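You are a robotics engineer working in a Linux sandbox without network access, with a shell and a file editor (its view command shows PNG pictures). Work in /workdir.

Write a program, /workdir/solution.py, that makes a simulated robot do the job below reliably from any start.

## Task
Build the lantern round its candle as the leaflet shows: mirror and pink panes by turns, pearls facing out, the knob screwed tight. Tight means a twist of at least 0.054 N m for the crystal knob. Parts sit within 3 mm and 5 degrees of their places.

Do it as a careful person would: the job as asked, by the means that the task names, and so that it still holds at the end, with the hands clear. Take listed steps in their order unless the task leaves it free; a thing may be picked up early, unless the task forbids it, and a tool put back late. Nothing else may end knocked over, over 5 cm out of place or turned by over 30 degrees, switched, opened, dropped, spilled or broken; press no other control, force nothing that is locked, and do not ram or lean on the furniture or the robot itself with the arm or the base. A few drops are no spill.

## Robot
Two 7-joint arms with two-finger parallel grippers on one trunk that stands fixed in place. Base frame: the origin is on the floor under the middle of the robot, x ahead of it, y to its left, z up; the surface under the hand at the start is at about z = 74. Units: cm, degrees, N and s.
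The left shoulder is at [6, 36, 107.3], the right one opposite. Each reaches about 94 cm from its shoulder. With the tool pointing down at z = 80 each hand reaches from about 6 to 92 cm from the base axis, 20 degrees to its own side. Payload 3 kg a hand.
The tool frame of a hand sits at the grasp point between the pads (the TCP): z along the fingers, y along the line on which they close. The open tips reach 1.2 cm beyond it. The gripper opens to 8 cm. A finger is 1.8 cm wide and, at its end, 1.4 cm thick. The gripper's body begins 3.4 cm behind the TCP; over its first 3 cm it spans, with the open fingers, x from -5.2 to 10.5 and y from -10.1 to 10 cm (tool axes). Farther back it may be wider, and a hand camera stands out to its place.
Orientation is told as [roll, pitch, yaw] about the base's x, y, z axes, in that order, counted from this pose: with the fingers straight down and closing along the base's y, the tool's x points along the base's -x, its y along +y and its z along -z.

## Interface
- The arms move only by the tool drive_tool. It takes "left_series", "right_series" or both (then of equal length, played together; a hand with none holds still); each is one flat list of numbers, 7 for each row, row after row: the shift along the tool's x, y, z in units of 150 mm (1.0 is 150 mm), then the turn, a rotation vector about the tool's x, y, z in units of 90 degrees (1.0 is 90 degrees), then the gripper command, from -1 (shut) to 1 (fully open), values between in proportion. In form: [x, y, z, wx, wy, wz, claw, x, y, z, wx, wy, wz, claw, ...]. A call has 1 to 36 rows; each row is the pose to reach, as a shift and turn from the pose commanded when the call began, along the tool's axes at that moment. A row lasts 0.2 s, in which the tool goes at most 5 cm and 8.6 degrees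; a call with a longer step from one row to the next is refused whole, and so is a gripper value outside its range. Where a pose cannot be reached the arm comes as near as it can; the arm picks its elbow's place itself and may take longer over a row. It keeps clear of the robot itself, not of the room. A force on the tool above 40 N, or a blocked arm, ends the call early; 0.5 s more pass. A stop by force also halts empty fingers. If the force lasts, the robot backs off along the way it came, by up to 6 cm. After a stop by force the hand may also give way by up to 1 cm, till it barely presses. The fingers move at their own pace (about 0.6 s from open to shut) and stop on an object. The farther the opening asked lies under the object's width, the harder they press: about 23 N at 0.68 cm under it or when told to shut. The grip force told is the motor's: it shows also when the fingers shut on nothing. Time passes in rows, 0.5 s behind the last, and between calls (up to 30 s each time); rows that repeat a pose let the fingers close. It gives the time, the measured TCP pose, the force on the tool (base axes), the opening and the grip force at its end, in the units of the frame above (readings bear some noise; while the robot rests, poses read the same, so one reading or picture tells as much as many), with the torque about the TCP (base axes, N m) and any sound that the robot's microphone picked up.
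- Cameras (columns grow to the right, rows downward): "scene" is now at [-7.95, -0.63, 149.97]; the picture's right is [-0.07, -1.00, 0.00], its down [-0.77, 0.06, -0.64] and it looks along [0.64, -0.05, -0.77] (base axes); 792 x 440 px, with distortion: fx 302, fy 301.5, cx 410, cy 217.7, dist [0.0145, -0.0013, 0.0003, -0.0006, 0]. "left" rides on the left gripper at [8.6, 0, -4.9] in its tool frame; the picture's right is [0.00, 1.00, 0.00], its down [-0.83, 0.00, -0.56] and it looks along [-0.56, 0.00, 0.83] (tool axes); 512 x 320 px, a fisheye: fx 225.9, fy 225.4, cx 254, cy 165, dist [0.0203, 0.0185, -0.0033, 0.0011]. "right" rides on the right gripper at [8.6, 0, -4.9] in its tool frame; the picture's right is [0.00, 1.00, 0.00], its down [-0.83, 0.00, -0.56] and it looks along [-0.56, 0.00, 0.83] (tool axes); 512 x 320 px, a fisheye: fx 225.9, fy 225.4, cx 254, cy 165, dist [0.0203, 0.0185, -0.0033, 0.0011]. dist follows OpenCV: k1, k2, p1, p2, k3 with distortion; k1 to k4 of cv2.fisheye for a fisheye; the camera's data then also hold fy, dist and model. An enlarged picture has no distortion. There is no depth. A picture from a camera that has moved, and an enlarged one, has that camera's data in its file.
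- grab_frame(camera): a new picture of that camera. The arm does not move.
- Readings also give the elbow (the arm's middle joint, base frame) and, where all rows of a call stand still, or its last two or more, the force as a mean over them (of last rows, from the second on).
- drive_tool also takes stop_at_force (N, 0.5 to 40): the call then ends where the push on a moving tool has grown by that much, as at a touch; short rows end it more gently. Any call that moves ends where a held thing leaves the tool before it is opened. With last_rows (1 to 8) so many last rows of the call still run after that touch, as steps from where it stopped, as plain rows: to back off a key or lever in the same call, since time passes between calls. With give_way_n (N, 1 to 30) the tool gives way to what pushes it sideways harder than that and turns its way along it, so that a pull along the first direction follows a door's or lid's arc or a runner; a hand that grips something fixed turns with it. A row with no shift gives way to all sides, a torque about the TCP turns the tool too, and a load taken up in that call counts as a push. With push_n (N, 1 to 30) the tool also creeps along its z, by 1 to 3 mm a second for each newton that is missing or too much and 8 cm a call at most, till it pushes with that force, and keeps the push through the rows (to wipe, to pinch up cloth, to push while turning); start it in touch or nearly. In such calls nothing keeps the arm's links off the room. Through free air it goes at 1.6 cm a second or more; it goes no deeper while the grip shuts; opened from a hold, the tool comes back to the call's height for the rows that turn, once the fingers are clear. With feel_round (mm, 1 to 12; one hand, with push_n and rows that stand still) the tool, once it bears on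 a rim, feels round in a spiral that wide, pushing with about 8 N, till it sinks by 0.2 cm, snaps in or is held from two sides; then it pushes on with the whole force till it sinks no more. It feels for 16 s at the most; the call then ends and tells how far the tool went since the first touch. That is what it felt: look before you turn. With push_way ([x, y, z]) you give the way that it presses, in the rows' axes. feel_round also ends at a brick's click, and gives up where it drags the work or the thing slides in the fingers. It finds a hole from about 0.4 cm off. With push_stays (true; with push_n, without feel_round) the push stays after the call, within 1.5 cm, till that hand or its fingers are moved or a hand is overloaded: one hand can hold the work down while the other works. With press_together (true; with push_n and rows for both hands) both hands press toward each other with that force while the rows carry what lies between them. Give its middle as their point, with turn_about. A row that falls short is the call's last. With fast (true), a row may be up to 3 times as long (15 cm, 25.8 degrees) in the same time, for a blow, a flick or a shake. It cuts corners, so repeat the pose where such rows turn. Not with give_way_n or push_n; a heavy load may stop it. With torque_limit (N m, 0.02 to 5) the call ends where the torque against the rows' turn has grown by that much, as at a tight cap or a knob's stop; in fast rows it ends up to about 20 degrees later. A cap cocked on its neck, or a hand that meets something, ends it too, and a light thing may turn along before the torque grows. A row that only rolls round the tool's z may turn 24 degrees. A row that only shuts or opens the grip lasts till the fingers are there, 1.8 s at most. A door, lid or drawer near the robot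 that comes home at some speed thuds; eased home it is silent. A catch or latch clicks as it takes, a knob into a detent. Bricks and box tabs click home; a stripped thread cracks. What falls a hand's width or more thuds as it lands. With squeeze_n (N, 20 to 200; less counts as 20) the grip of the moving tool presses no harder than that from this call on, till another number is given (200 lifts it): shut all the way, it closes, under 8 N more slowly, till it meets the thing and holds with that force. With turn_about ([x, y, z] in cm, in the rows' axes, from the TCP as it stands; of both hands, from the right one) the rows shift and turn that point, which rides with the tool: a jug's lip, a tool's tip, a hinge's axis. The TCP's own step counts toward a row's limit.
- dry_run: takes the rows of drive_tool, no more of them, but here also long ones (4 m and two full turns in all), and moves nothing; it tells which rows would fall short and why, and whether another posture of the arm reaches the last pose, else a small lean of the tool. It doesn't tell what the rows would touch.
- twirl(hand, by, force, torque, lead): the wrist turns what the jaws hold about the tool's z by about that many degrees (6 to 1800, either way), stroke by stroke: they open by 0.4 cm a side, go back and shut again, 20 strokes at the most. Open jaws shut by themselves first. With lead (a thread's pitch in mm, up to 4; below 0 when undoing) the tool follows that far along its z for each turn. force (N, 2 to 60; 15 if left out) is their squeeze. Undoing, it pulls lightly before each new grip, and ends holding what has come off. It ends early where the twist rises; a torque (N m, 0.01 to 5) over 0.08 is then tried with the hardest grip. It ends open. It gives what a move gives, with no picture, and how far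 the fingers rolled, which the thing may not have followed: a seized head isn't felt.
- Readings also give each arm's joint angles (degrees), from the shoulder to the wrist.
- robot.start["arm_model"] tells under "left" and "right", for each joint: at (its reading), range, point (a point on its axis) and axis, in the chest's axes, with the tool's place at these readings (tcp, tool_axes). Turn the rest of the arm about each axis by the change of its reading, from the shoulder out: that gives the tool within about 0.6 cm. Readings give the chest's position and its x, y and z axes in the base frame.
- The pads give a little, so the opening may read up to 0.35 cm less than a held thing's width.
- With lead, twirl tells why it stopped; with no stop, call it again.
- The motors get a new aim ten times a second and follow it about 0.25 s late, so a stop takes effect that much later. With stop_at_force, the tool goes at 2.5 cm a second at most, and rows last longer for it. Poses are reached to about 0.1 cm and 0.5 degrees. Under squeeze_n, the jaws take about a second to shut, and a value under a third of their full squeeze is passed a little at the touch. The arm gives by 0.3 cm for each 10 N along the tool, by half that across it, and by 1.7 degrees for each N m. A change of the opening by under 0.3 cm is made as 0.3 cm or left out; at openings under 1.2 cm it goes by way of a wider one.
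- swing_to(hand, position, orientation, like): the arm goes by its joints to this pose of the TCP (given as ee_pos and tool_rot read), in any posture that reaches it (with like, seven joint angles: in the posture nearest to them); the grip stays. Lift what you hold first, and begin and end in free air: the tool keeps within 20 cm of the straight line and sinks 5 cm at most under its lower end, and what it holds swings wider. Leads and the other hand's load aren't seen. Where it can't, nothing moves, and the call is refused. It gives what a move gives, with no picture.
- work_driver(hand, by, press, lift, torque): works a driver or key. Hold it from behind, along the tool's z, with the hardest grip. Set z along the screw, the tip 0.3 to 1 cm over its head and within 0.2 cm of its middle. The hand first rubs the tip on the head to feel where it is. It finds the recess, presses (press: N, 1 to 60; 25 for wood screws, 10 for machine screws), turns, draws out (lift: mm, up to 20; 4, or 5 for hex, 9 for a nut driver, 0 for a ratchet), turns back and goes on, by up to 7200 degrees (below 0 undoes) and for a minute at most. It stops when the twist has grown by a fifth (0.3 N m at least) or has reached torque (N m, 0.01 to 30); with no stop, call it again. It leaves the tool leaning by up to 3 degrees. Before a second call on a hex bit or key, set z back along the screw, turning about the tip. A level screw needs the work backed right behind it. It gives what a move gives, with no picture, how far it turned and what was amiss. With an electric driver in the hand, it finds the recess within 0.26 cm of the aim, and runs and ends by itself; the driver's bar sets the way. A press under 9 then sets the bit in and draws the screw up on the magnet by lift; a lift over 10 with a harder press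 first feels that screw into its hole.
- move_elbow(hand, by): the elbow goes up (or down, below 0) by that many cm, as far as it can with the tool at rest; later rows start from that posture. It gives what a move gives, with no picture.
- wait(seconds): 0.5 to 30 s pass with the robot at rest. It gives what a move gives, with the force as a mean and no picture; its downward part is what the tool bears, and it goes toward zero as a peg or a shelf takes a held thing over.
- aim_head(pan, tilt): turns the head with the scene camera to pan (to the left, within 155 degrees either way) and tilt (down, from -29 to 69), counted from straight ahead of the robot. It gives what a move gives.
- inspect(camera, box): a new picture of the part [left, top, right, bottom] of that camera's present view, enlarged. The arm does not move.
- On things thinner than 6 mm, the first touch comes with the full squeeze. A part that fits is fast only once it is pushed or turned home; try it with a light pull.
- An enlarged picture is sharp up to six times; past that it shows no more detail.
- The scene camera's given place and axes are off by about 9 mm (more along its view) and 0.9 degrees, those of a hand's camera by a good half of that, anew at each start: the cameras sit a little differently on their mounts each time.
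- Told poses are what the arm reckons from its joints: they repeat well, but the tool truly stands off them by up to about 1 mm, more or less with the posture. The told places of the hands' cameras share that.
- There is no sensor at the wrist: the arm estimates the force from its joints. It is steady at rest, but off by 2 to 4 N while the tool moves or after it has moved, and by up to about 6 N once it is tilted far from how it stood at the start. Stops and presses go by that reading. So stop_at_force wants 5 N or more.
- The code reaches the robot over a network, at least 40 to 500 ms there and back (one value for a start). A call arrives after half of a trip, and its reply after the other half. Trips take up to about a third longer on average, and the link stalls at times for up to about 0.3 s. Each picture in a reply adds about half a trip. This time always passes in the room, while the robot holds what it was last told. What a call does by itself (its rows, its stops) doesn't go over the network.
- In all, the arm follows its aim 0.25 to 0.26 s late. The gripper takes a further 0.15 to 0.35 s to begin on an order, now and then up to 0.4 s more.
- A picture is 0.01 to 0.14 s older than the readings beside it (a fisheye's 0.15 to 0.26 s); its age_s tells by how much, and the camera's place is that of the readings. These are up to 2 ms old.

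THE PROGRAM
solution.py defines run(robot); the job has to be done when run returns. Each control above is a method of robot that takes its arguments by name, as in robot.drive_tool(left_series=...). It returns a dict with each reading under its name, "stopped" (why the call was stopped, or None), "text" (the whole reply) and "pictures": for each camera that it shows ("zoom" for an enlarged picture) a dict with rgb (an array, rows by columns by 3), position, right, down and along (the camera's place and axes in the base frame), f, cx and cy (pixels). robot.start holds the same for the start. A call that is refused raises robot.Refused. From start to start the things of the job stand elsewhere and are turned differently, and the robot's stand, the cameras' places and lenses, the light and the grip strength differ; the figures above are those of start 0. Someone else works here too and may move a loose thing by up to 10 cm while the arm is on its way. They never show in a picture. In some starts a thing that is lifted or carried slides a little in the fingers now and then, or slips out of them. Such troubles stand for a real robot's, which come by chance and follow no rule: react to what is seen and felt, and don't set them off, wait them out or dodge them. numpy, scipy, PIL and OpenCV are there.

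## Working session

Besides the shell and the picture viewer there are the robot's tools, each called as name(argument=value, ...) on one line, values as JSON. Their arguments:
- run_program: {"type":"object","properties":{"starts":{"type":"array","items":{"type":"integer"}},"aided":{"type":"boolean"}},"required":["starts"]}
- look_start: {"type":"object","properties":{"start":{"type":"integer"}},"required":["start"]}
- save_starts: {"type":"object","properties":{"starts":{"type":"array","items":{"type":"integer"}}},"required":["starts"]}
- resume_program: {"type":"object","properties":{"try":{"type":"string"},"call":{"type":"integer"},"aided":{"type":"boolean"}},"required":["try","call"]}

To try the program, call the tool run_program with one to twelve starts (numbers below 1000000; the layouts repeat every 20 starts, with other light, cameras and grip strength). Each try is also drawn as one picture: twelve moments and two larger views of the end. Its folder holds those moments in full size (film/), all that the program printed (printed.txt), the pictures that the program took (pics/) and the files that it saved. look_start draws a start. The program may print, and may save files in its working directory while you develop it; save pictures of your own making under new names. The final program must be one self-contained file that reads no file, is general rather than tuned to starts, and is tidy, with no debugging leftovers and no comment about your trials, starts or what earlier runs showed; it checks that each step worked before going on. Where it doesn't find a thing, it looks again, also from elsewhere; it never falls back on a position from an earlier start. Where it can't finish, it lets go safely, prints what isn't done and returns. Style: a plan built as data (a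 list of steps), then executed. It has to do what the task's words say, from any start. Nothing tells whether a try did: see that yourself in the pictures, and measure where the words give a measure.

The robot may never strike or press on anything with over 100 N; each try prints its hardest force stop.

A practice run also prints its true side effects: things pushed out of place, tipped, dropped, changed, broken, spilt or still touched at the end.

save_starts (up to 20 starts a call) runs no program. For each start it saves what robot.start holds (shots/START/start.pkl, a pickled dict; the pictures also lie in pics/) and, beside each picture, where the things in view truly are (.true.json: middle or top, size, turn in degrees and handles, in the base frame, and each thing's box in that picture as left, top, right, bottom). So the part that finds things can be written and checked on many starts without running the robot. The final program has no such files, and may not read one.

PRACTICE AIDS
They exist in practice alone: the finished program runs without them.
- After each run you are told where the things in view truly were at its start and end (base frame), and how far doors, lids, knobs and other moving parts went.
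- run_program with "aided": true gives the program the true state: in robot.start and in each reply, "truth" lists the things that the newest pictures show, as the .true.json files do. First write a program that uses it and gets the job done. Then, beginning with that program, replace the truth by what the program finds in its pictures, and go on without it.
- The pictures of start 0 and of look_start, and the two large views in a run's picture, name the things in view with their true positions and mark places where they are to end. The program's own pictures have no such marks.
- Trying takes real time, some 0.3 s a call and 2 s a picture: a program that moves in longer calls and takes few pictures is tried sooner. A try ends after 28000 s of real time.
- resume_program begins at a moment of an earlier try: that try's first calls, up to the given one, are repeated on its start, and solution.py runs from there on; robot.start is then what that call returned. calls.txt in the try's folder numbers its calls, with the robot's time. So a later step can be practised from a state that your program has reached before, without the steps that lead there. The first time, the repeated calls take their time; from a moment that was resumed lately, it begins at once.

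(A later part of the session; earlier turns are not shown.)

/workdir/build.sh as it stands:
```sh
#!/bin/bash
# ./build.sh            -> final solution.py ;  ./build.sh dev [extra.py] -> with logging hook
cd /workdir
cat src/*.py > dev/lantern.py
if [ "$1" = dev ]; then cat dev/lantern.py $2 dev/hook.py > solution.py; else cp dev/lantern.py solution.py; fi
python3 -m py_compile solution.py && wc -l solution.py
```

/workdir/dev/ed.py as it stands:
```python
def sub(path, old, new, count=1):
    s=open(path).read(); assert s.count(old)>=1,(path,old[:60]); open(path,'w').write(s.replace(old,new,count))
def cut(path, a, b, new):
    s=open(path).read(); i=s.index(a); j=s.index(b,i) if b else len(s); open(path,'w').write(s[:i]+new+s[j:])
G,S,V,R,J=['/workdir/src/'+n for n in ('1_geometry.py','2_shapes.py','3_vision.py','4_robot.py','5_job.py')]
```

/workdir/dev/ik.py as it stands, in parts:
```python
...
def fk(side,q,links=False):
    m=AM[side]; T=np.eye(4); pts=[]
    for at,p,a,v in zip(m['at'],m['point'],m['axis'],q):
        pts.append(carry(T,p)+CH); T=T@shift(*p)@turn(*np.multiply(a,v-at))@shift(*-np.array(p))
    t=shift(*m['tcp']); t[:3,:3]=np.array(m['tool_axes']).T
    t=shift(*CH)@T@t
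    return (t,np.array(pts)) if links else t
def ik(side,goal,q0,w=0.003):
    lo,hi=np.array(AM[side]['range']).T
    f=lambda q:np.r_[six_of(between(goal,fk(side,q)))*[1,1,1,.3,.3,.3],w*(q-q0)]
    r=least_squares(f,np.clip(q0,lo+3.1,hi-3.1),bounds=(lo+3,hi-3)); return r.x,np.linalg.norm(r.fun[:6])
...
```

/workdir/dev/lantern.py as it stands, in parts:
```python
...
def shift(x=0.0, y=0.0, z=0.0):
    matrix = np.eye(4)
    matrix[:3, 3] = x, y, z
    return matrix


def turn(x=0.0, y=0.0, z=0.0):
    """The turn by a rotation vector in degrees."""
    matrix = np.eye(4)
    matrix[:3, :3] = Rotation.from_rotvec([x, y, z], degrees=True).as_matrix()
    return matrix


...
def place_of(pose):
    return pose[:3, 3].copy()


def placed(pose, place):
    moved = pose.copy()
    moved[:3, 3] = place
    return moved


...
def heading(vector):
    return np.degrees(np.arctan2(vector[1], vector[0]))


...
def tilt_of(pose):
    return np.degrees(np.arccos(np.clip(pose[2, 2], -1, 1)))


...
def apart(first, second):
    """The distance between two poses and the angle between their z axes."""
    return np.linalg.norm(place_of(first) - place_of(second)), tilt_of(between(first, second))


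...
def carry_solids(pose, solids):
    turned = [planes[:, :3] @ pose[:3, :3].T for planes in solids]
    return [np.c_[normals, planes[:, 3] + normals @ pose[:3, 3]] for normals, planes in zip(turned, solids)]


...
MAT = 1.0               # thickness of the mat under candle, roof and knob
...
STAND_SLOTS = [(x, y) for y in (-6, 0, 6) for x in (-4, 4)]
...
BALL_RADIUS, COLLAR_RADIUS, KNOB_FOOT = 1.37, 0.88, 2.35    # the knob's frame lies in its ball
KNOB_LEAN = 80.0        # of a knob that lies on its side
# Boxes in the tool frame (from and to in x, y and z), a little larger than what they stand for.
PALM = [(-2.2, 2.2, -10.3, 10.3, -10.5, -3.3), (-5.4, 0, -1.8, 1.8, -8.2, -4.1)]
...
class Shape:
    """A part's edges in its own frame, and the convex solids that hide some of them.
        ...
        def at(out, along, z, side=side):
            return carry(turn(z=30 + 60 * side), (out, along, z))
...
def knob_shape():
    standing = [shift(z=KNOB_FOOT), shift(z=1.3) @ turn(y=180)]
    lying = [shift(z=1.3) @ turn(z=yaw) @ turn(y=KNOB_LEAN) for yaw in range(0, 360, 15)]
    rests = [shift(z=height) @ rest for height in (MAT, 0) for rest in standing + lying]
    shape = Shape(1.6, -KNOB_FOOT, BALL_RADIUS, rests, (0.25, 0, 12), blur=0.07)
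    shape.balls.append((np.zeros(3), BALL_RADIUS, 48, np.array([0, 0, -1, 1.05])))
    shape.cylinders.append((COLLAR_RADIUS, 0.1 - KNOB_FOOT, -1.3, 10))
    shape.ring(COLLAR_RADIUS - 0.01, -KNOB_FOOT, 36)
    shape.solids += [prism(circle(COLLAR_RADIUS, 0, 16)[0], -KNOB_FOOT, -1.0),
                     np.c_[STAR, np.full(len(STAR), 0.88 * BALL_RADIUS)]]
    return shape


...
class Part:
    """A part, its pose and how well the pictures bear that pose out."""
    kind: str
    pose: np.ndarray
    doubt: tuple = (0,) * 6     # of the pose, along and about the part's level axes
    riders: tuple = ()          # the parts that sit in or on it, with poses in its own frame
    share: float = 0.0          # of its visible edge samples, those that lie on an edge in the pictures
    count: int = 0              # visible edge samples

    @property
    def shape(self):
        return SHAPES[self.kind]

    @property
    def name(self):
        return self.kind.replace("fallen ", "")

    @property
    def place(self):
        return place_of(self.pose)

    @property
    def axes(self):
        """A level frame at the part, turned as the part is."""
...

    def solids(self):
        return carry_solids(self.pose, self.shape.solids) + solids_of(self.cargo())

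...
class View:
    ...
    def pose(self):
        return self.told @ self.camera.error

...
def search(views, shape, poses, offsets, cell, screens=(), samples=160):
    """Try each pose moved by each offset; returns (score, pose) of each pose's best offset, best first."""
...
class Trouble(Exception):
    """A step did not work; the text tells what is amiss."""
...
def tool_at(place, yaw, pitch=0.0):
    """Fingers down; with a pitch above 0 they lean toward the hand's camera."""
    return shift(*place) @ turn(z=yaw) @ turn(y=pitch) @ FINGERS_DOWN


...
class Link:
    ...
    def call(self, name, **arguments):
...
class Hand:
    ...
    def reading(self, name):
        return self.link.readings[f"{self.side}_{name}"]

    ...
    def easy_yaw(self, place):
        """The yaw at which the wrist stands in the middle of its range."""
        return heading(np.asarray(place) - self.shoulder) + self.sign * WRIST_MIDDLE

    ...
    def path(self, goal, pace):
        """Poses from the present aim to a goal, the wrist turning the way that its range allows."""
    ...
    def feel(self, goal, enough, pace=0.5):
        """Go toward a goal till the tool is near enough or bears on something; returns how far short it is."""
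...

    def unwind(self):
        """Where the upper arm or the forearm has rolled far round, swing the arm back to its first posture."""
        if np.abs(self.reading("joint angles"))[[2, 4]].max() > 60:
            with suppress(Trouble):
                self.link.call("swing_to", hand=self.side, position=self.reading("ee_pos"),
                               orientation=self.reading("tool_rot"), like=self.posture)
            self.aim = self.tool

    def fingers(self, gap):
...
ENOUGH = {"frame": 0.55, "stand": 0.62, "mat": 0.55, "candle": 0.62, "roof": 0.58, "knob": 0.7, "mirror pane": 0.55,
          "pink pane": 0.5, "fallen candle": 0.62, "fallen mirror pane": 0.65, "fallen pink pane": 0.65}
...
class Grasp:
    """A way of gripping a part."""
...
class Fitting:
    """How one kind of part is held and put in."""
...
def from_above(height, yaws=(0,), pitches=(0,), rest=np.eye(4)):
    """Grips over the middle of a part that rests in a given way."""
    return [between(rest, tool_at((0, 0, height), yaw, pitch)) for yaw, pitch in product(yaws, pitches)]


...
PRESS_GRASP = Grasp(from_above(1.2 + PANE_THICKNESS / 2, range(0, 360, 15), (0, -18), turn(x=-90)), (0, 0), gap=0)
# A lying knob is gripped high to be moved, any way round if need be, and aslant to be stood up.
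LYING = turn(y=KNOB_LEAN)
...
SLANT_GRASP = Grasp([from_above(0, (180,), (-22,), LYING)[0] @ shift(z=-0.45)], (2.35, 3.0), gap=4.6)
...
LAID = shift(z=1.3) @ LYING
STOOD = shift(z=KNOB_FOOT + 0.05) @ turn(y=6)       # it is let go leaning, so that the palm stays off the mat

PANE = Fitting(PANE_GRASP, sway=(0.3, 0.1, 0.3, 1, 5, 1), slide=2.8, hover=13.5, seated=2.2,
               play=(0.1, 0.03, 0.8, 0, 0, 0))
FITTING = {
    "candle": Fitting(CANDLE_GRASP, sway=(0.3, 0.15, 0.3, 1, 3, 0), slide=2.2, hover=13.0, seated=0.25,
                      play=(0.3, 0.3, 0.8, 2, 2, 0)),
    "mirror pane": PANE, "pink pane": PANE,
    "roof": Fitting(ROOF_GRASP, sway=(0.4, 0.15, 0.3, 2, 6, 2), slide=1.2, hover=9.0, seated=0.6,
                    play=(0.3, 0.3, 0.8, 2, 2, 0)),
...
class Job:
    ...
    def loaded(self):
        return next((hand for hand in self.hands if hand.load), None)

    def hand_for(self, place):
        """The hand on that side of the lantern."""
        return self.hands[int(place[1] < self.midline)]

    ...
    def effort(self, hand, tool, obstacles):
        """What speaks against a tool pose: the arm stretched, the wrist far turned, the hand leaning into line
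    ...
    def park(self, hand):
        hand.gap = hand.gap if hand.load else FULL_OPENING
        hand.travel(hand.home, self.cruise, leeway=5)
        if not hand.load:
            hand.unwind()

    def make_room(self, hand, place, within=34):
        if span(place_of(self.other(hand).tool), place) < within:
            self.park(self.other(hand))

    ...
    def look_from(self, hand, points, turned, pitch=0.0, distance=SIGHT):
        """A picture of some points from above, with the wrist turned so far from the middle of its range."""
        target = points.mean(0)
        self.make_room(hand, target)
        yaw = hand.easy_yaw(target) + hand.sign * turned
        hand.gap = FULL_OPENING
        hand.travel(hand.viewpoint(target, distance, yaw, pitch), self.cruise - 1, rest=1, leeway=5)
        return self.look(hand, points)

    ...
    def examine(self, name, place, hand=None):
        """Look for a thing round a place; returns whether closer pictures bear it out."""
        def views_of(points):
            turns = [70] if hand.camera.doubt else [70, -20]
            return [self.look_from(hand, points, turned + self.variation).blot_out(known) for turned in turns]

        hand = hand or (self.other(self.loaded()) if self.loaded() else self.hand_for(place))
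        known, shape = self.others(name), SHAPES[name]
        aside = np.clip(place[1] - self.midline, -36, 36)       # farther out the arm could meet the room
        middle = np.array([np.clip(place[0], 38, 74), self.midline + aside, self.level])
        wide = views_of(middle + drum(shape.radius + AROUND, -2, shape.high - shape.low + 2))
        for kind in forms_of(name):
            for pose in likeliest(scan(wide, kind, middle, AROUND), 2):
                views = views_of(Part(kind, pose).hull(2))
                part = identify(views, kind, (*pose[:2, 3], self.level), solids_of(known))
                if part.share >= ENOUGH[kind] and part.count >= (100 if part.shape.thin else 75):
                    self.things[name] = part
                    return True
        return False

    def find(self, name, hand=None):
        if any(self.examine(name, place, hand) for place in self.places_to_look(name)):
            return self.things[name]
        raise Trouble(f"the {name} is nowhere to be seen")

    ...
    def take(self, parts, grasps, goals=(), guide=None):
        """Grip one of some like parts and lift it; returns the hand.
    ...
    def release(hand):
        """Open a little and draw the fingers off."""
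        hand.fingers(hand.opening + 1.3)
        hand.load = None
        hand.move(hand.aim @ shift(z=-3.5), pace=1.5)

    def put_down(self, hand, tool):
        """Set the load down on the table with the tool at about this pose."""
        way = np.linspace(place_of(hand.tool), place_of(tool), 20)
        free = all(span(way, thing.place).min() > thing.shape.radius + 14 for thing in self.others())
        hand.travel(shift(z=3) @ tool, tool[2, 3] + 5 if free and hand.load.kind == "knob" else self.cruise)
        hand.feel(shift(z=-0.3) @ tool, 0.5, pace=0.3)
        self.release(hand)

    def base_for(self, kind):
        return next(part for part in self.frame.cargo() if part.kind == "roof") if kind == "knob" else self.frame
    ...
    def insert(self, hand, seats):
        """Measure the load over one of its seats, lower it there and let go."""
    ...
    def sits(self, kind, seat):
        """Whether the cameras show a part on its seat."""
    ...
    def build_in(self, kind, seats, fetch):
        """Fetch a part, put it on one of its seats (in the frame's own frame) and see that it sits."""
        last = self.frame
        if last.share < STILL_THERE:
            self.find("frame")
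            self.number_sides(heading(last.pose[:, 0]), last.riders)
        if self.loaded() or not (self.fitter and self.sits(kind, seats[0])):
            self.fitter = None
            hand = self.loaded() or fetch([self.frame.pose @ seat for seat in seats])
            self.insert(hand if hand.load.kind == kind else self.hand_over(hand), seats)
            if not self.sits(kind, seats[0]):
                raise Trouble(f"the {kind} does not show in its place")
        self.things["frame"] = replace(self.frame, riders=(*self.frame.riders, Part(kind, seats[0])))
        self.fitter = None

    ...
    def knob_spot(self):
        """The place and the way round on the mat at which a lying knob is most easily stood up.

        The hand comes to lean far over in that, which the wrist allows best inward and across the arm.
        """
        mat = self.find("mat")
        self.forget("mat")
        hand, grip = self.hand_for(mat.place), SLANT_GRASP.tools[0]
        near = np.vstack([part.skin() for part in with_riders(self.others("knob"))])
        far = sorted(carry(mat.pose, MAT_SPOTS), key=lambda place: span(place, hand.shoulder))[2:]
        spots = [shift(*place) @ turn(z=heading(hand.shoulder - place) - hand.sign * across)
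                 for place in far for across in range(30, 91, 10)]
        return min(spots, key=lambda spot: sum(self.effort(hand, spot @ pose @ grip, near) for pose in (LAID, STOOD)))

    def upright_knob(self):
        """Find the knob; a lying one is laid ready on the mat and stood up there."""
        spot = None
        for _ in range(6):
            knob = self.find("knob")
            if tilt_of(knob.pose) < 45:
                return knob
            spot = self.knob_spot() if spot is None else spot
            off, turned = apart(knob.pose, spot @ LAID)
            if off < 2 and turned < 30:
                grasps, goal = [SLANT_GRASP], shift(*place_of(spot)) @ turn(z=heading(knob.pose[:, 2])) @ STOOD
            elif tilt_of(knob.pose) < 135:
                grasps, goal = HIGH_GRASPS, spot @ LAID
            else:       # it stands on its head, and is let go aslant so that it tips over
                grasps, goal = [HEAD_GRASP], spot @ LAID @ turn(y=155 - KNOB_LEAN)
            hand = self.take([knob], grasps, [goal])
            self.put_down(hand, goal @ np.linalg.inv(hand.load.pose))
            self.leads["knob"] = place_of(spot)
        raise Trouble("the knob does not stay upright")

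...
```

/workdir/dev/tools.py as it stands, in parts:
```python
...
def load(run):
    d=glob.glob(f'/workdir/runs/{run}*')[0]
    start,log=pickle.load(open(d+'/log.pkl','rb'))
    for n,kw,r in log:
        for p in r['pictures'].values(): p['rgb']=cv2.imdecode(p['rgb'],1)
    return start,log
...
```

```bash
cd /workdir; python3 - <<'E'
import sys; sys.path.insert(0,'dev')
from ik import *
home=tool_at((42,-50,108),0)
q1,_=ik('right',home,np.array([5.9, 6.7, 4.6, 110.5, -0.6, 62.8, 10.8]))
print(q1)
for q in ([-144.4, 45.8, 131.0, 144.1, -34.5, 73.2, 8.3],[129.2, -37.0, -112.8, 108.9, -38.8, 61.4, -15.6],[88,-60,-71,137,-56,80,-31],[70,10,-71,128,13,49,-72]):
    q0,r=ik('right',home,np.array(q))
    P=[];E=[]
    for s in np.linspace(0,1,30):
        t,l=fk('right',q0+s*(q1-q0),True); P.append(place_of(t)); E.append(l[3])
    P=np.array(P);E=np.array(E)
    print(q0,r,'tcp',P.min(0),P.max(0),'elbow',E.min(0),E.max(0))
E
```

```text
[ -6.55 -29.8  -13.48 146.09  -7.46  63.22 -14.92]
[-144.31   45.84  131.01  143.98  -34.41   73.34    8.11] 1.2475337497265896e-05 tcp [ 36.17 -52.01  87.17] [ 42.29 -45.08 108.  ] elbow [ -5.73 -53.48 133.18] [ 14.97 -33.9  139.88]
[ 135.59   31.09 -158.82  145.91   11.97   63.95  -31.38] 0.004103147834361904 tcp [ 37.51 -51.67  89.3 ] [ 42.21 -46.67 108.  ] elbow [ -2.91 -42.85 138.32] [ 14.39 -26.92 139.25]
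[ 51.24 -61.97 -57.17 141.96 -48.06  85.68  19.96] 0.0019694424205054933 tcp [ 40.18 -50.38 108.  ] [ 42.   -49.57 112.77] elbow [ -8.94 -60.45 126.08] [ -2.91 -36.91 138.7 ]
[ 18.03 -35.72 -35.29 145.32 -21.55  66.65  -2.96] 0.0046875110207529125 tcp [ 41.87 -50.01 108.  ] [ 42.   -49.99 108.55] elbow [ -4.88 -44.55 136.87] [ -2.91 -36.91 138.7 ]
```

```bash
cd /workdir; cp -r src old/src_026; python3 - <<'E'
import sys; sys.path.insert(0,'dev')
from ed import *
sub(S,'''KNOB_LEAN = 80.0        # of a knob that lies on its side
''','''KNOB_LEAN = 80          # of a knob that lies on its side
# The ways in which the knob rests, by their lean: on its foot, on its side, on a facet and on its head.
KNOB_RESTS = {lean: shift(z=height) @ turn(y=lean)
              for lean, height in ((0, KNOB_FOOT), (KNOB_LEAN, 1.3), (146, 1.5), (180, 1.3))}
''')
cut(S,'''    standing = [shift(z=KNOB_FOOT), shift(z=1.3) @ turn(y=180)]''','''    shape = Shape(1.6, -KNOB_FOOT''','''    rests = [shift(z=level) @ turn(z=yaw) @ rest for level in (MAT, 0) for lean, rest in KNOB_RESTS.items()
             for yaw in range(0, 360, 15 if lean % 180 else 360)]
''')
cut(J,'''# A lying knob is gripped high''','''PANE = Fitting(''','''STOOD = shift(z=KNOB_FOOT + 0.05) @ turn(y=6)       # the knob is let go leaning, so that the palm stays off the mat


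def high_grasps(lean):
    """Grips for moving a knob that is not upright: across its axis, or else any way round."""
    return [Grasp(from_above(0.75, (0, 180), (0, -28), turn(y=lean)), (2.35, 3.0), gap=4.6),
            Grasp(from_above(0.75, range(0, 360, 15), (0, -28), turn(y=lean)), (2.3, 4.1), gap=6.2)]


def slant_grasp(lean):
    """The grip from which the hand can lean over farthest to right such a knob."""
    tool = from_above(0, (180,), (-22,), turn(y=lean))[0] @ shift(z=-0.45)
    return Grasp([tool], (2.35, 3.0), gap=4.6, period=360 if lean < 180 else 15)


''')
sub(J,'''        hand, grip = self.hand_for(mat.place), SLANT_GRASP.tools[0]
''','''        hand = self.hand_for(mat.place)
        tools = np.array([KNOB_RESTS[KNOB_LEAN], STOOD]) @ slant_grasp(KNOB_LEAN).tools[0]
''')
sub(J,'''sum(self.effort(hand, spot @ pose @ grip, near) for pose in (LAID, STOOD)))''','''sum(self.effort(hand, spot @ tool, near) for tool in tools))''')
cut(J,'''    def upright_knob(self):''','''        raise Trouble("the knob does not stay upright")''','''    def upright_knob(self):
        """Find the knob; one that is not upright is laid ready on the mat and righted there, a stretch at a time."""
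        spot = None
        for _ in range(8):
            knob = self.find("knob")
            lean = min(KNOB_RESTS, key=lambda lean: abs(lean - tilt_of(knob.pose)))
            if lean == 0:
                return knob
            spot = self.knob_spot() if spot is None else spot
            grasps, goal = high_grasps(lean), spot @ KNOB_RESTS[lean]
            off, turned = apart(knob.pose, goal)
            if off < 2 and turned < 30:
                grasps, goal = [slant_grasp(lean)], spot @ STOOD if lean == KNOB_LEAN else goal @ turn(y=-60)
            hand = self.take([knob], grasps, [goal])
            self.put_down(hand, goal @ np.linalg.inv(hand.load.pose))
''')
sub(J,'''        hand.feel(shift(z=-0.3) @ tool, 0.5, pace=0.3)
        self.release(hand)
''','''        hand.feel(shift(z=-0.3) @ tool, 0.5, pace=0.3)
        self.leads[hand.load.name], self.fitter = place_of(tool), None
        self.release(hand)
''')
sub(J,'''        if self.loaded() or not (self.fitter and self.sits(kind, seats[0])):
''','''        if self.loaded() and self.setbacks % 2 == 0 and FITTING[kind] is not PANE:     # a new grip may be better
            self.put_down(self.loaded(), self.loaded().source)
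        if self.loaded() or not (self.fitter and self.sits(kind, seats[0])):
''')
sub(R,'''    def unwind(self):
        """Where the upper arm or the forearm has rolled far round, swing the arm back to its first posture."""
        if np.abs(self.reading("joint angles"))[[2, 4]].max() > 60:
            with suppress(Trouble):
                self.link.call("swing_to", hand=self.side, position=self.reading("ee_pos"),
                               orientation=self.reading("tool_rot"), like=self.posture)
            self.aim = self.tool
''','''    def unwind(self):
        """Swing the arm back to its first posture."""
        with suppress(Trouble):
            self.link.call("swing_to", hand=self.side, position=self.reading("ee_pos"),
                           orientation=self.reading("tool_rot"), like=self.posture)
        self.aim = self.tool
''')
sub(R,'''    def solids(self):
        return carry_solids(self.tool''','''    @property
    def wound_up(self):
        """Whether the upper arm or the forearm has rolled far round."""
        return np.abs(self.reading("joint angles"))[[2, 4]].max() > 75

    def solids(self):
        return carry_solids(self.tool''')
sub(J,'''        if not hand.load:
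            hand.unwind()
''','''        if hand.wound_up and not hand.load:
            hand.unwind()
''')
sub(J,'''        self.make_room(hand, target)
        yaw = hand.easy_yaw(target)''','''        self.make_room(hand, target)
        if hand.wound_up:
            self.park(hand)
        yaw = hand.easy_yaw(target)''')
E
grep -n "LYING\|LAID\|SLANT_GRASP\|HEAD_GRASP\|HIGH_GRASPS" src/*.py dev/*.py | head; ./build.sh dev dev/trace.py; cat dev/knobs.py; sed -n 1,60p dev/replay.py
```

```text
dev/lantern.py:1036:LYING = turn(y=KNOB_LEAN)
dev/lantern.py:1037:HIGH_GRASPS = [Grasp(from_above(0.75, (0, 180), (0, -28), LYING), (2.35, 3.0), gap=4.6),
dev/lantern.py:1038:               Grasp(from_above(0.75, range(0, 360, 15), (0, -28), LYING), (2.3, 4.1), gap=6.2)]
dev/lantern.py:1039:SLANT_GRASP = Grasp([from_above(0, (180,), (-22,), LYING)[0] @ shift(z=-0.45)], (2.35, 3.0), gap=4.6)
dev/lantern.py:1040:HEAD_GRASP = Grasp(from_above(0.1, (180,), rest=turn(y=180)), (2.35, 3.0), gap=4.6, period=15)
dev/lantern.py:1041:LAID = shift(z=1.3) @ LYING
dev/lantern.py:1548:        hand, grip = self.hand_for(mat.place), SLANT_GRASP.tools[0]
dev/lantern.py:1553:        return min(spots, key=lambda spot: sum(self.effort(hand, spot @ pose @ grip, near) for pose in (LAID, STOOD)))
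dev/lantern.py:1563:            off, turned = apart(knob.pose, spot @ LAID)
dev/lantern.py:1565:                grasps, goal = [SLANT_GRASP], shift(*place_of(spot)) @ turn(z=heading(knob.pose[:, 2])) @ STOOD
1803 solution.py
"""Replay knob identifications: python3 dev/knobs.py RUNPREFIXES"""
import sys,os; sys.path.insert(0,'/workdir/dev')
from tools import *
import lantern
from multiprocessing import Pool
pre=sys.argv[1].split(',')
def one(d):
    T=Trace(os.path.basename(d)); out=[]
    for f,n,a,r in T.items:
        if f!='identify' or a[1]!='knob': continue
        args=T.make(a); tr=T.truth(n)
        p=lantern.identify(*args); ep=err(p,tr)
        if ep is None: continue
        out.append((os.path.basename(d).replace("_start","/"),n,len(args[0]),p.share,p.count,r['share'],np.hypot(*ep[0][:2]),ep[0][2],ep[1],ep[2],ep[3]))
    return out
with Pool(2) as P: R=sum(P.map(one,sorted(d for p in pre for d in glob.glob(f'/workdir/runs/{p}*') if os.path.exists(d+'/trace.pkl'))),[])
good=[r for r in R if r[6]<0.5 and abs(r[7])<0.4 and abs(r[9]-r[10])<20 and r[3]>=0.62]
print(len(good),'good; shares',np.percentile([r[3] for r in good],[0,10,50]).round(2))
for r in R:
    if r not in good and (r[3]>0.52 or r[6]<3): print('%s:%d v%d share %.2f/%d (was %.2f) xy %.2f z %.2f yaw %.0f tilt %.0f/%.0f'%r)
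"""Replay stored vision calls with the present code: python3 dev/replay.py RUNPREFIX fn[,fn] [kind]"""
import sys,os; sys.path.insert(0,'/workdir/dev')
from tools import *
import lantern, collections
from multiprocessing import Pool
pre,fns=sys.argv[1].split(','),sys.argv[2].split(','); kinds=sys.argv[3].split(',') if len(sys.argv)>3 else None
def one(d):
    T=Trace(os.path.basename(d)); out=[]
    for f,n,a,r in T.items:
        if f not in fns: continue
        kind=a[1] if f=='identify' else a[2]['kind'] if f=='fit_pair' else a[1]['kind']
        if kinds and not any(k in kind for k in kinds): continue
        args=T.make(a); tr=T.truth(n)
        if f=='home_in' and kind=='knob' and tilt_of(args[1].pose)>45 and d.split('/')[-1][:3]=='014': args=(args[0],args[1].loosened(1.5,(0,0,12)),args[2])
        res=getattr(lantern,f)(*args)
        if f=='fit_pair':
            ea,ep=(err(p,tr) for p in res)
            if ea is None or ep is None: continue
            e=ep[0]-ea[0]; p=res[1]
        else:
            p=res; ep=err(p,tr)
            if ep is None: continue
            e=ep[0]
        out.append(((f,kind),(p.share,np.hypot(*e[:2]),abs(e[2]),abs(ep[2]-ep[3])),f'{os.path.basename(d).replace("_start","/")}:{n}'))
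    return out
with Pool(2) as P: R=sum(P.map(one,sorted(d for p in pre for d in glob.glob(f'/workdir/runs/{p}*') if os.path.exists(d+'/trace.pkl'))),[])
S=collections.defaultdict(list)
for k,v,w in R: S[k].append((v,w))
for k,v in sorted(S.items()):
    A=np.array([r[0] for r in v]); w=lambda i,s:v[int(np.argmax(s*A[:,i]))][1]
    print(f'{" ".join(k):22s} n{len(v):3d} share {A[:,0].min():.2f} ({w(0,-1)}) xy {np.median(A[:,1]):.2f}/{A[:,1].max():.2f} ({w(1,1)}) z {np.median(A[:,2]):.2f}/{A[:,2].max():.2f} ({w(2,1)}) n>0.6: {(A[:,2]>.6).sum()} tilt {np.median(A[:,3]):.1f}/{A[:,3].max():.1f}')
```

```bash
cd /workdir; time timeout 560 python3 dev/knobs.py 026,022_start97,022_start99
```

```text
52 good; shares [0.87 0.91 0.95]
022/97:592 v2 share 0.56/177 (was 0.56) xy 31.25 z -0.29 yaw 15 tilt 80/180
022/97:617 v2 share 0.53/175 (was 0.53) xy 54.34 z -0.17 yaw 46 tilt 80/180
022/97:659 v2 share 0.53/190 (was 0.35) xy 64.68 z 1.20 yaw -2 tilt 146/180
026/126:514 v2 share 0.62/167 (was 0.62) xy 54.99 z -1.78 yaw 38 tilt 80/146
026/126:663 v2 share 0.56/126 (was 0.79) xy 29.53 z 0.21 yaw -61 tilt 180/146
026/126:728 v2 share 0.60/186 (was 0.60) xy 56.31 z 0.36 yaw -70 tilt 180/146
026/126:837 v2 share 0.80/79 (was 0.83) xy 63.18 z -1.74 yaw -65 tilt 80/146
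026/126:843 v2 share 0.80/76 (was 0.79) xy 63.18 z -1.86 yaw -65 tilt 80/146
026/126:913 v2 share 0.93/55 (was 0.35) xy 61.08 z -1.70 yaw -154 tilt 80/146
real	1m1.328s
user	1m29.986s
sys	0m1.312s
```

```bash
cd /workdir; grep -h "identify" runs/02[1236]*/out.txt | python3 -c "
import sys,re,collections,numpy as np
D=collections.defaultdict(list)
for l in sys.stdin:
    m=re.search(r's: (.*?) ([\d.]+)/(\d+) err (\S+) (\S+) (\S+)',l)
    if not m: continue
    k=m[1]; e=np.hypot(float(m[4]),float(m[5]))
    D[k,e<0.8].append((float(m[2]),int(m[3])))
for k in sorted(D):
    A=np.array(D[k]); 
    if k[1]: print(k,len(A),'share',np.percentile(A[:,0],[0,5,50]),'count',np.sort(A[:,1])[:6],np.median(A[:,1]))
    else: print(k,len(A),'top',[tuple(x) for x in A[np.argsort(-A[:,0])[:8]].tolist()])
"
```

```text
('candle', np.False_) 48 top [(0.94, 18.0), (0.58, 7.0), (0.45, 225.0), (0.44, 224.0), (0.43, 224.0), (0.43, 224.0), (0.43, 224.0), (0.43, 224.0)]
('candle', np.True_) 56 share [0.3    0.9675 1.    ] count [220. 223. 224. 224. 224. 224.] 224.0
('fallen candle', np.False_) 42 top [(0.53, 240.0), (0.52, 239.0), (0.51, 235.0), (0.51, 255.0), (0.49, 243.0), (0.48, 239.0), (0.47, 254.0), (0.47, 240.0)]
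('fallen candle', np.True_) 4 share [0.97 0.97 0.97] count [219. 243. 243. 244.] 243.0
('fallen mirror pane', np.False_) 19 top [(1.0, 38.0), (0.51, 115.0), (0.5, 276.0), (0.47, 245.0), (0.47, 276.0), (0.47, 128.0), (0.46, 276.0), (0.42, 276.0)]
('fallen mirror pane', np.True_) 15 share [0.8   0.877 0.99 ] count [ 94. 152. 154. 156. 160. 165.] 201.0
('fallen pink pane', np.False_) 33 top [(0.62, 50.0), (0.55, 33.0), (0.5, 268.0), (0.41, 78.0), (0.41, 268.0), (0.4, 35.0), (0.38, 237.0), (0.38, 268.0)]
('fallen pink pane', np.True_) 6 share [0.36  0.45  0.735] count [229. 251. 264. 265. 268. 268.] 264.5
('frame', np.False_) 17 top [(0.92, 486.0), (0.91, 470.0), (0.9, 486.0), (0.9, 487.0), (0.9, 473.0), (0.89, 493.0), (0.89, 469.0), (0.89, 477.0)]
('frame', np.True_) 63 share [0.81  0.841 0.88 ] count [470. 470. 470. 470. 470. 470.] 482.0
('knob', np.False_) 71 top [(0.89, 28.0), (0.85, 54.0), (0.83, 46.0), (0.83, 53.0), (0.83, 63.0), (0.79, 43.0), (0.79, 71.0), (0.62, 167.0)]
('knob', np.True_) 112 share [0.62 0.69 0.94] count [127. 128. 128. 128. 128. 128.] 161.0
('mat', np.True_) 14 share [0.91 0.91 0.97] count [321. 331. 340. 340. 340. 340.] 340.0
('roof', np.False_) 96 top [(0.33, 442.0), (0.31, 445.0), (0.31, 447.0), (0.31, 444.0), (0.31, 449.0), (0.3, 446.0), (0.3, 444.0), (0.29, 441.0)]
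('roof', np.True_) 38 share [0.73   0.8085 0.88  ] count [439. 440. 440. 440. 441. 441.] 444.0
('stand', np.True_) 42 share [0.76 0.79 0.83] count [440. 440. 440. 440. 440. 440.] 440.0
```

```bash
cd /workdir; python3 - <<'E'
import sys; sys.path.insert(0,'dev')
from ed import *
sub(J,'''                if part.share >= ENOUGH[kind] and part.count >= (100 if part.shape.thin else 75):
''','''                if part.share >= ENOUGH[kind] + max(0, 120 - part.count) / 200:     # few edges have to fit better
''')
E
cat dev/trace.py dev/cheat.py > /tmp/x.py; ./build.sh dev /tmp/x.py; cat dev/cheat.py; sed -n 1,200p dev/mock.py
```

```text
1810 solution.py
_read_slot = read_slot
def read_slot(views, stand, slot):
    _read_slot(views, stand, slot)
    at = carry(stand.pose, (*slot, 5.9))
    for o in PROXY.truth:
        if o['name'] in ('mirror pane', 'pink pane') and np.linalg.norm(o['centre'] - at) < 1.5:
            return Part(o['name'], shift(*slot, 5.9) @ turn(z=0 if abs(wrap(o['yaw'] - heading(stand.pose[:, 0]))) < 90 else 180))
"""Kinematic stand-in with wireframe pictures, for testing the program's logic."""
import sys, os, pickle, importlib.util, numpy as np, cv2
spec=importlib.util.spec_from_file_location('sol','/workdir/solution.py'); S=importlib.util.module_from_spec(spec); sys.modules['sol']=S; spec.loader.exec_module(S)
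from sol import *
inv=np.linalg.inv
class Mock:
    class Refused(Exception): pass
    def __init__(s,k,events=()):
        st=pickle.load(open(f'/workdir/shots/{k}/start.pkl','rb')); s.st=st; s.events=dict(events); s.grips=0
        import json,glob
        T=json.load(open(glob.glob(f'/workdir/shots/{k}/pics/*scene*.true.json')[0])); T={o['name']:o for o in T['things']}
        at=lambda n,z:shift(*T[n]['centre'][:2],z)@turn(z=T[n]['yaw'])
        s.parts=[Part('frame',at('lantern frame',74)),Part('stand',at('pane stand',74)),Part('candle',at('pillar candle',78.575)),Part('roof',at('lantern roof',77.8))]
        s.parts.append(Part('knob',at('crystal knob',76.3)@turn(z=180)@turn(y=80) if T['crystal knob']['tilt']>45 else at('crystal knob',77.35)))
        for x,y in STAND_SLOTS: s.parts.append(Part('mirror pane' if x<0 else 'pink pane',s.parts[1].pose@shift(x,y,5.9)))
        s.mat=Part('mat',at('roof stand',74))
        s.tool={};s.mount={};s.open={};s.held={};s.err={}
        rng=np.random.default_rng(k); s.rng=rng
        for h in ('left','right'):
            p=shift(*st[h+'_ee_pos']); p[:3,:3]=Rotation.from_euler('xyz',st[h+'_tool_rot'],degrees=True).as_matrix(); s.tool[h]=p@FINGERS_DOWN
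            s.mount[h]=between(s.tool[h],camera_pose(st['pictures'][h])); s.open[h]=8.; s.held[h]=None; s.err[h]=nudge(rng.normal(size=6)*.35)
        s.err['scene']=nudge(rng.normal(size=6)*.5); s.turned=0
        s.start=dict(st,truth=s.truth())
    def truth(s):
        out=[]
        for p in s.parts:
            out.append(dict(name=S._NAMES[p.kind],centre=carry(p.pose,S._MID[p.kind]),tilt=round(tilt_of(p.pose)),yaw=heading(p.pose[:,2])+180 if tilt_of(p.pose)>45 else heading(p.pose[:,0])))
        return out
    def reply(s,stopped=None):
        r=dict(stopped=stopped,text='',time_s=0,pictures={},truth=s.truth())
        for h,sg in (('left',1),('right',-1)):
            t=s.tool[h]; r[h+'_ee_pos']=place_of(t); r[h+'_tool_rot']=Rotation.from_matrix((t@FINGERS_DOWN)[:3,:3]).as_euler('xyz',degrees=True)
            r[h+'_opening']=s.open[h]; r[h+'_finger_force']=30 if s.held[h] else 0
            easy=heading(place_of(t)-[6,36*sg,0])-45*sg
            r[h+'_joint angles']=[0]*6+[-45+sg*wrap(yaw_and_lean(t)[0]-easy)]
        return r
    def rest(s,p):
        F=s.parts[0]; d=span(p.place,F.place)
        if d<7: return 74+{'candle':4.775,'roof':12,'knob':18.95}.get(p.kind,6.5)
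        if tilt_of(p.pose)>45 and p.kind!='knob': return 77.25 if p.kind=='candle' else 74.16
        return {'candle':78.575,'roof':77.8,'knob':77.35 if tilt_of(p.pose)<45 else 76.3}.get(p.kind,79.9)
    def settle(s,p):
        if p.kind=='knob' and tilt_of(p.pose)<20: p.pose=shift(*p.place)
        p.pose=placed(p.pose,[*p.place[:2],min(p.place[2],s.rest(p))])
    def drive_tool(s,stop_at_force=None,torque_limit=None,**kw):
        (key,rows),=[(k,v) for k,v in kw.items() if 'series' in k]; h=key.split('_')[0]; rows=np.array(rows).reshape(-1,7); t0=s.tool[h]
        assert len(rows)<=36 and np.abs(rows[:,6]).max()<=1
        if torque_limit and s.turned>2100: return s.reply('the torque grew by the amount asked')
        for row in rows:
            t=t0@nudge(row[:6]*[15,15,15,90,90,90]); step=six_of(between(s.tool[h],t))
            assert np.linalg.norm(step[:3])<=5.001 and np.linalg.norm(step[3:])<=8.6,step
            s.tool[h]=t; gap=(row[6]+1)*4
            if s.held[h] and gap>s.open[h]:
                p=s.held[h][0]; s.held[h]=None
                if not any(s.held.values()): s.settle(p)
            if not s.held[h]:
                s.open[h]=gap
                if gap==0:
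                    for p in s.parts[2:]:
                        x,y,z=place_of(between(p.pose,t))
                        if np.hypot(x,y)<1.5 and p.shape.low<z<p.shape.high:
                            w={'candle':4.45,'roof':2.8,'knob':2.7}.get(p.kind,4.6 if abs(p.pose[:3,0]@t[:3,1])>.7 else .3)
                            s.held[h]=[p,between(t,p.pose)]; s.open[h]=w-.06; s.grips+=1
            if s.held[h]:
                p,rel=s.held[h]; p.pose=t@rel
                ev=s.events.get(s.grips)
                if ev=='slide' and p.place[2]>s.rest(p)+1.5: s.held[h][1]=between(t,shift(z=-1.5)@p.pose); del s.events[s.grips]
                if ev=='slip' and p.place[2]>s.rest(p)+1.2: s.held[h]=None; s.open[h]=0; s.settle(p); del s.events[s.grips]; return s.reply('the held thing left the tool')
                if ev=='drop' and p.place[2]>s.rest(p)+8:
                    s.held[h]=None; s.open[h]=0; p.pose=shift(*p.place+[-3,14*np.sign(p.place[1]-s.parts[0].place[1]),0])@turn(z=s.rng.uniform(0,360))@turn(x=90); s.settle(p); del s.events[s.grips]; return s.reply('the held thing left the tool')
                if ev=='frame' and p.place[2]>s.rest(p)+2:
                    D=shift(-5,4)@shift(*s.parts[0].place)@turn(z=12)@shift(*-s.parts[0].place); del s.events[s.grips]
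                    for q in [q for q in s.parts if q is not p and span(q.place,s.parts[0].place)<7]: q.pose=D@q.pose
                under=s.rest(p)-p.place[2]
                if stop_at_force and under>0.01:
                    s.tool[h]=shift(z=under)@t; p.pose=shift(z=under)@p.pose; return s.reply('the force changed by as much as was asked')
        return s.reply()
    def wait(s,seconds): return s.reply()
    def aim_head(s,pan,tilt): return s.reply()
    def swing_to(s,hand,position,orientation,like=None):
        p=shift(*position); p[:3,:3]=Rotation.from_euler('xyz',orientation,degrees=True).as_matrix(); s.tool[hand]=p@FINGERS_DOWN
        if s.held[hand]: s.held[hand][0].pose=s.tool[hand]@s.held[hand][1]
        return s.reply()
    def grab_frame(s,camera): return dict(stopped=None,text='',pictures={camera:s.st['pictures'][camera]})
    def twirl(s,hand,by,force,torque,lead):
        go=min(900,2150-s.turned); s.turned+=go; k=s.parts[4]; k.pose=shift(z=-go/3600)@k.pose; s.open[hand]=4.1; s.held[hand]=None
        return dict(s.reply('the twist at the wrist rose to the torque asked for' if go<900 else None),**{'fingers rolled':go})
    def inspect(s,camera,box):
        L=s.st['pictures'][camera]; told=camera_pose(L) if camera=='scene' else s.tool[camera]@s.mount[camera]
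        px=np.array([(x,y) for x in (box[0],box[2]) for y in (box[1],box[3])],float); u=(px-[L['cx'],L['cy']])/L['f']
        if camera!='scene': r=np.linalg.norm(u,axis=1,keepdims=True); u=u/r*np.tan(np.minimum(r,1.2))
        W=792 if camera=='scene' else 512; lo,hi=u.min(0),u.max(0); f=W/(hi-lo).max(); size=np.ceil((hi-lo)*f).astype(int)
        pic=dict(rgb=np.zeros((size[1],size[0],3),np.uint8),position=place_of(told),right=told[:3,0],down=told[:3,1],along=told[:3,2],f=f,cx=-lo[0]*f,cy=-lo[1]*f)
        cam=Camera(camera,L); cam.error=s.err[camera]; v=View.__new__(View); S._vi(v,pic,cam,[x for h in s.tool for x in carry_solids(s.tool[h],[block(*b) for b in (*PALM,*finger_boxes(s.open[h]))])])
        im=np.full((size[1],size[0]),120.,np.float32); yy,xx=np.mgrid[-4:5,-4:5]
        for p in [*s.parts,s.mat]:
            rows,pts,nor=v.outline(SHAPES['fallen candle'] if p.kind=='candle' else p.shape,p.pose,solids_of(q for q in s.parts if q is not p))
            for a,n,c in zip(v.pixels(pts),nor,rows[:,6]):
                i=a.round().astype(int)
                if (i>4).all() and (i<size-5).all():
                    dx,dy=xx+i[0]-a[0],yy+i[1]-a[1]; d=dx*n[0]+dy*n[1]; t=dx*n[1]-dy*n[0]
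                    im[i[1]-4:i[1]+5,i[0]-4:i[0]+5]+=(c or 1)*25*np.tanh(d*1.5)*np.exp(-(d/3.5)**2-(t/3.5)**2)
        pic['rgb']=np.clip(im[...,None]+s.rng.normal(size=(*im.shape,3)),0,255).astype(np.uint8)
        return dict(stopped=None,text='',pictures={'zoom':pic},truth=s.truth())
if __name__=='__main__':
    os.makedirs('/tmp/mock'+sys.argv[1],exist_ok=True); os.chdir('/tmp/mock'+sys.argv[1])
    m=Mock(int(sys.argv[1]),[(int(e.split(':')[0]),e.split(':')[1]) for e in sys.argv[2:]]); S.run(m)
    for p in m.parts[2:]: print(p.kind,six_of(between(m.parts[0].pose,p.pose)))
```

```bash
cd /workdir; python3 - <<'E'
import sys; sys.path.insert(0,'dev')
from ed import *
sub('dev/mock.py','''        for x,y in STAND_SLOTS: s.parts''','''        if os.environ.get('LEAN'): s.parts[-1].pose=at('crystal knob',75)@KNOB_RESTS[int(os.environ['LEAN'])]
        for x,y in STAND_SLOTS: s.parts''')
sub('dev/mock.py','''else 76.3}.get''','''else 76.5 if 130<tilt_of(p.pose)<160 else 76.3}.get''')
sub('dev/mock.py','''        p.pose=placed(p.pose,[*p.place[:2],min(''','''        if p.kind=='knob' and 70<tilt_of(p.pose)<130: p.pose=shift(*p.place)@turn(z=heading(p.pose[:,2]))@turn(y=80)
        p.pose=placed(p.pose,[*p.place[:2],min(''')
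E
(LEAN=146 timeout 570 python3 dev/mock.py 6 > /tmp/m6.txt 2>&1 &) ; LEAN=180 timeout 570 python3 dev/mock.py 2 > /tmp/m2.txt 2>&1; sleep 5; tail -3 /tmp/m6.txt /tmp/m2.txt; for k in 6 2; do grep -v scan /tmp/mock$k/out.txt | sed -n '/put the roof/,$p'; done
```

```text
Done: put the roof on
   [347] identify 0.8s: knob 0.99/197 err 0.00 -0.00 -0.00 yaw -0.0 tilt 146.0/146
   [359] identify 0.8s: mat 1.00/340 at [ 60.1 -16.4  74. ]
   [363] home_in 0.2s: knob 1.00/93 err 0.00 -0.00 -0.00 yaw -0.1 tilt 146.0/146
   [365] feel right x1 short 0.00 (enough 0.30) at [ 52.3  -18.5   77.25] t 0
   [371] feel right x1 short 0.30 (enough 0.50) at [ 61.96 -20.47  77.25] t 0
   [386] identify 0.8s: knob 1.00/187 err 0.00 -0.00 -0.00 yaw -0.0 tilt 146.0/146
   [390] home_in 0.2s: knob 1.00/77 err -0.00 -0.00 -0.00 yaw -0.0 tilt 146.0/146
   [392] feel right x1 short 0.00 (enough 0.30) at [ 61.84 -20.59  76.92] t 0
   [398] feel right x1 short 0.10 (enough 0.50) at [ 62.15 -20.27  76.66] t 0
   [413] identify 0.8s: knob 1.00/161 err 0.00 -0.00 -0.00 yaw -0.0 tilt 80.0/80
   [417] home_in 0.2s: knob 1.00/62 err -0.00 -0.00 -0.00 yaw -0.0 tilt 80.0/80
   [419] feel right x1 short 0.00 (enough 0.30) at [ 61.84 -20.59  76.72] t 0
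   [425] feel right x1 short 0.25 (enough 0.50) at [ 62.21 -20.22  77.63] t 0
   [440] identify 0.8s: knob 1.00/136 err 0.00 0.00 -0.00 yaw 0.0 tilt 0.0/0
   [444] home_in 0.2s: knob 1.00/82 err -0.00 0.00 -0.00 yaw 0.0 tilt 0.0/0
   [446] feel right x1 short 0.00 (enough 0.30) at [ 61.96 -20.47  77.45] t 0
   [457] fit_pair 0.7s: roof 0.99/464 err -0.00 -0.00 -0.00 yaw -0.0 tilt 0.0/0 | knob 1.00/182 err -0.00 -0.00 -0.00 yaw 0.0 tilt 0.0/0
   [459] feel right x1 short 0.41 (enough 0.61) at [67.7   7.7  93.05] t 0
   [468] fit_pair 0.7s: roof 0.99/432 err -0.00 -0.00 -0.00 yaw -0.0 tilt 0.0/0 | knob 1.00/222 err -0.00 -0.00 -0.00 yaw 0.0 tilt 0.0/0
Done: set the knob on the stud
   [475] fit_pair 0.6s: roof 1.00/429 err -0.00 -0.00 -0.00 yaw -0.0 tilt 0.0/0 | knob 1.00/244 err -0.00 -0.00 -0.00 yaw 0.0 tilt 0.0/0
   [476] feel right x1 short 0.00 (enough 0.30) at [67.7   7.7  93.05] t 0
   [486] fit_pair 0.6s: roof 1.00/421 err -0.00 -0.00 -0.00 yaw -0.0 tilt 0.0/0 | knob 1.00/244 err -0.00 -0.00 -0.00 yaw 0.0 tilt 0.0/0
   [487] feel right x1 short 0.00 (enough 0.30) at [67.7  7.7 92.8] t 0
   [497] fit_pair 0.6s: roof 1.00/419 err -0.00 -0.00 -0.00 yaw -0.0 tilt 0.0/0 | knob 1.00/242 err -0.00 -0.00 -0.00 yaw 0.0 tilt 0.0/0
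   [498] feel right x1 short 0.00 (enough 0.30) at [67.7   7.7  92.55] t 0
   [499] stopped: the twist at the wrist rose to the torque asked for
   [508] fit_pair 0.6s: roof 1.00/419 err -0.00 -0.00 -0.00 yaw -0.0 tilt 0.0/0 | knob 1.00/242 err -0.00 -0.00 -0.00 yaw 0.0 tilt 0.0/0
   [509] feel right x1 short 0.00 (enough 0.30) at [67.7   7.7  92.45] t 0
   [511] stopped: the torque grew by the amount asked
Done: screw the knob tight
Done: take the hands away
candle [ 0.   -0.    4.78  0.01 -0.   72.98]
roof [ -0.    -0.    12.     0.01   0.   -59.99]
knob [ -0.    -0.    18.35   0.     0.   136.  ]
mirror pane [-0.   -4.8   6.5   0.02 -0.03 -0.01]
pink pane [ 4.16 -2.4   6.5   0.01  0.01 59.97]
mirror pane [  4.16   2.4    6.5    0.04   0.01 119.98]
pink pane [ -4.15  -2.4    6.5    0.03   0.02 -60.03]
mirror pane [  -4.16    2.4     6.5     0.04    0.   -119.95]
pink pane [ -0.     4.8    6.5   -0.     0.02 179.98]
Done: put the roof on
   [345] identify 0.8s: knob 1.00/187 err 0.00 -0.00 -0.00 yaw 157.0 tilt 180.0/180
   [357] identify 0.8s: mat 1.00/380 at [ 51.4 -41.3  74. ]
   [361] home_in 0.2s: knob 1.00/93 err -0.00 -0.00 -0.00 yaw 150.0 tilt 180.0/180
   [363] feel right x1 short 0.00 (enough 0.30) at [ 46.8  -44.5   77.05] t 0
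   [369] feel right x1 short 0.30 (enough 0.50) at [ 59.71 -43.08  77.05] t 0
   [384] identify 0.8s: knob 0.99/186 err -0.00 -0.00 -0.00 yaw -100.1 tilt 180.0/180
   [388] home_in 0.2s: knob 1.00/93 err -0.00 0.00 -0.00 yaw -88.5 tilt 180.0/180
   [390] feel right x1 short 0.00 (enough 0.30) at [ 59.6  -43.21  76.72] t 0
   [396] feel right x1 short 0.30 (enough 0.50) at [ 59.92 -42.89  76.65] t 0
   [411] identify 0.8s: knob 1.00/162 err -0.00 -0.00 0.00 yaw -0.0 tilt 80.0/80
   [415] home_in 0.2s: knob 1.00/61 err -0.00 0.00 0.00 yaw 0.0 tilt 80.0/80
   [417] feel right x1 short 0.00 (enough 0.30) at [ 59.59 -43.2   76.72] t 0
   [423] feel right x1 short 0.25 (enough 0.50) at [ 59.97 -42.84  77.63] t 0
   [438] identify 0.8s: knob 1.00/130 err 0.00 -0.00 -0.00 yaw 0.0 tilt 0.0/0
   [442] home_in 0.2s: knob 0.99/83 err -0.00 0.00 -0.00 yaw 0.0 tilt 0.0/0
   [444] feel right x1 short 0.00 (enough 0.30) at [ 59.71 -43.08  77.45] t 0
   [455] fit_pair 0.7s: roof 0.99/471 err -0.00 0.00 -0.00 yaw -0.0 tilt 0.0/0 | knob 0.99/178 err -0.00 0.00 -0.00 yaw 0.0 tilt 0.0/0
   [457] feel right x1 short 0.40 (enough 0.60) at [48.9  -9.6  93.05] t 0
   [466] fit_pair 0.7s: roof 1.00/433 err -0.00 -0.00 0.00 yaw -0.0 tilt 0.0/0 | knob 1.00/223 err -0.00 0.00 -0.00 yaw 0.0 tilt 0.0/0
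Done: set the knob on the stud
   [473] fit_pair 0.7s: roof 1.00/424 err -0.00 0.00 -0.00 yaw -0.0 tilt 0.0/0 | knob 1.00/245 err -0.00 0.00 -0.00 yaw 0.0 tilt 0.0/0
   [474] feel right x1 short 0.00 (enough 0.30) at [48.9  -9.6  93.05] t 0
   [484] fit_pair 0.7s: roof 1.00/414 err -0.00 0.00 -0.00 yaw -0.0 tilt 0.0/0 | knob 1.00/245 err -0.00 0.00 -0.00 yaw 0.0 tilt 0.0/0
   [485] feel right x1 short 0.00 (enough 0.30) at [48.9 -9.6 92.8] t 0
   [495] fit_pair 0.6s: roof 1.00/410 err -0.00 0.00 -0.00 yaw -0.0 tilt 0.0/0 | knob 1.00/243 err -0.00 0.00 -0.00 yaw 0.0 tilt 0.0/0
   [496] feel right x1 short 0.00 (enough 0.30) at [48.9  -9.6  92.55] t 0
   [497] stopped: the twist at the wrist rose to the torque asked for
   [506] fit_pair 0.7s: roof 1.00/410 err -0.00 0.00 -0.00 yaw -0.0 tilt 0.0/0 | knob 0.98/241 err -0.00 0.00 -0.00 yaw 0.0 tilt 0.0/0
   [507] feel right x1 short 0.00 (enough 0.30) at [48.9  -9.6  92.45] t 0
   [509] stopped: the torque grew by the amount asked
Done: screw the knob tight
Done: take the hands away
candle [  -0.      0.      4.78   -0.01    0.02 -179.03]
roof [  -0.     -0.     12.      0.      0.01 -120.01]
knob [  -0.      0.     18.35   -0.     -0.   -160.  ]
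mirror pane [ 4.16 -2.39  6.5  -0.    0.03 60.14]
pink pane [  4.16   2.4    6.5    0.     0.03 120.03]
mirror pane [   0.      4.8     6.5    -0.01   -0.03 -179.9 ]
pink pane [ 0.   -4.8   6.5   0.03  0.01  0.02]
mirror pane [ -4.16  -2.4    6.5    0.02   0.03 -59.83]
pink pane [  -4.16    2.4     6.5     0.04   -0.02 -119.98]tail: option used in invalid context -- 3
```

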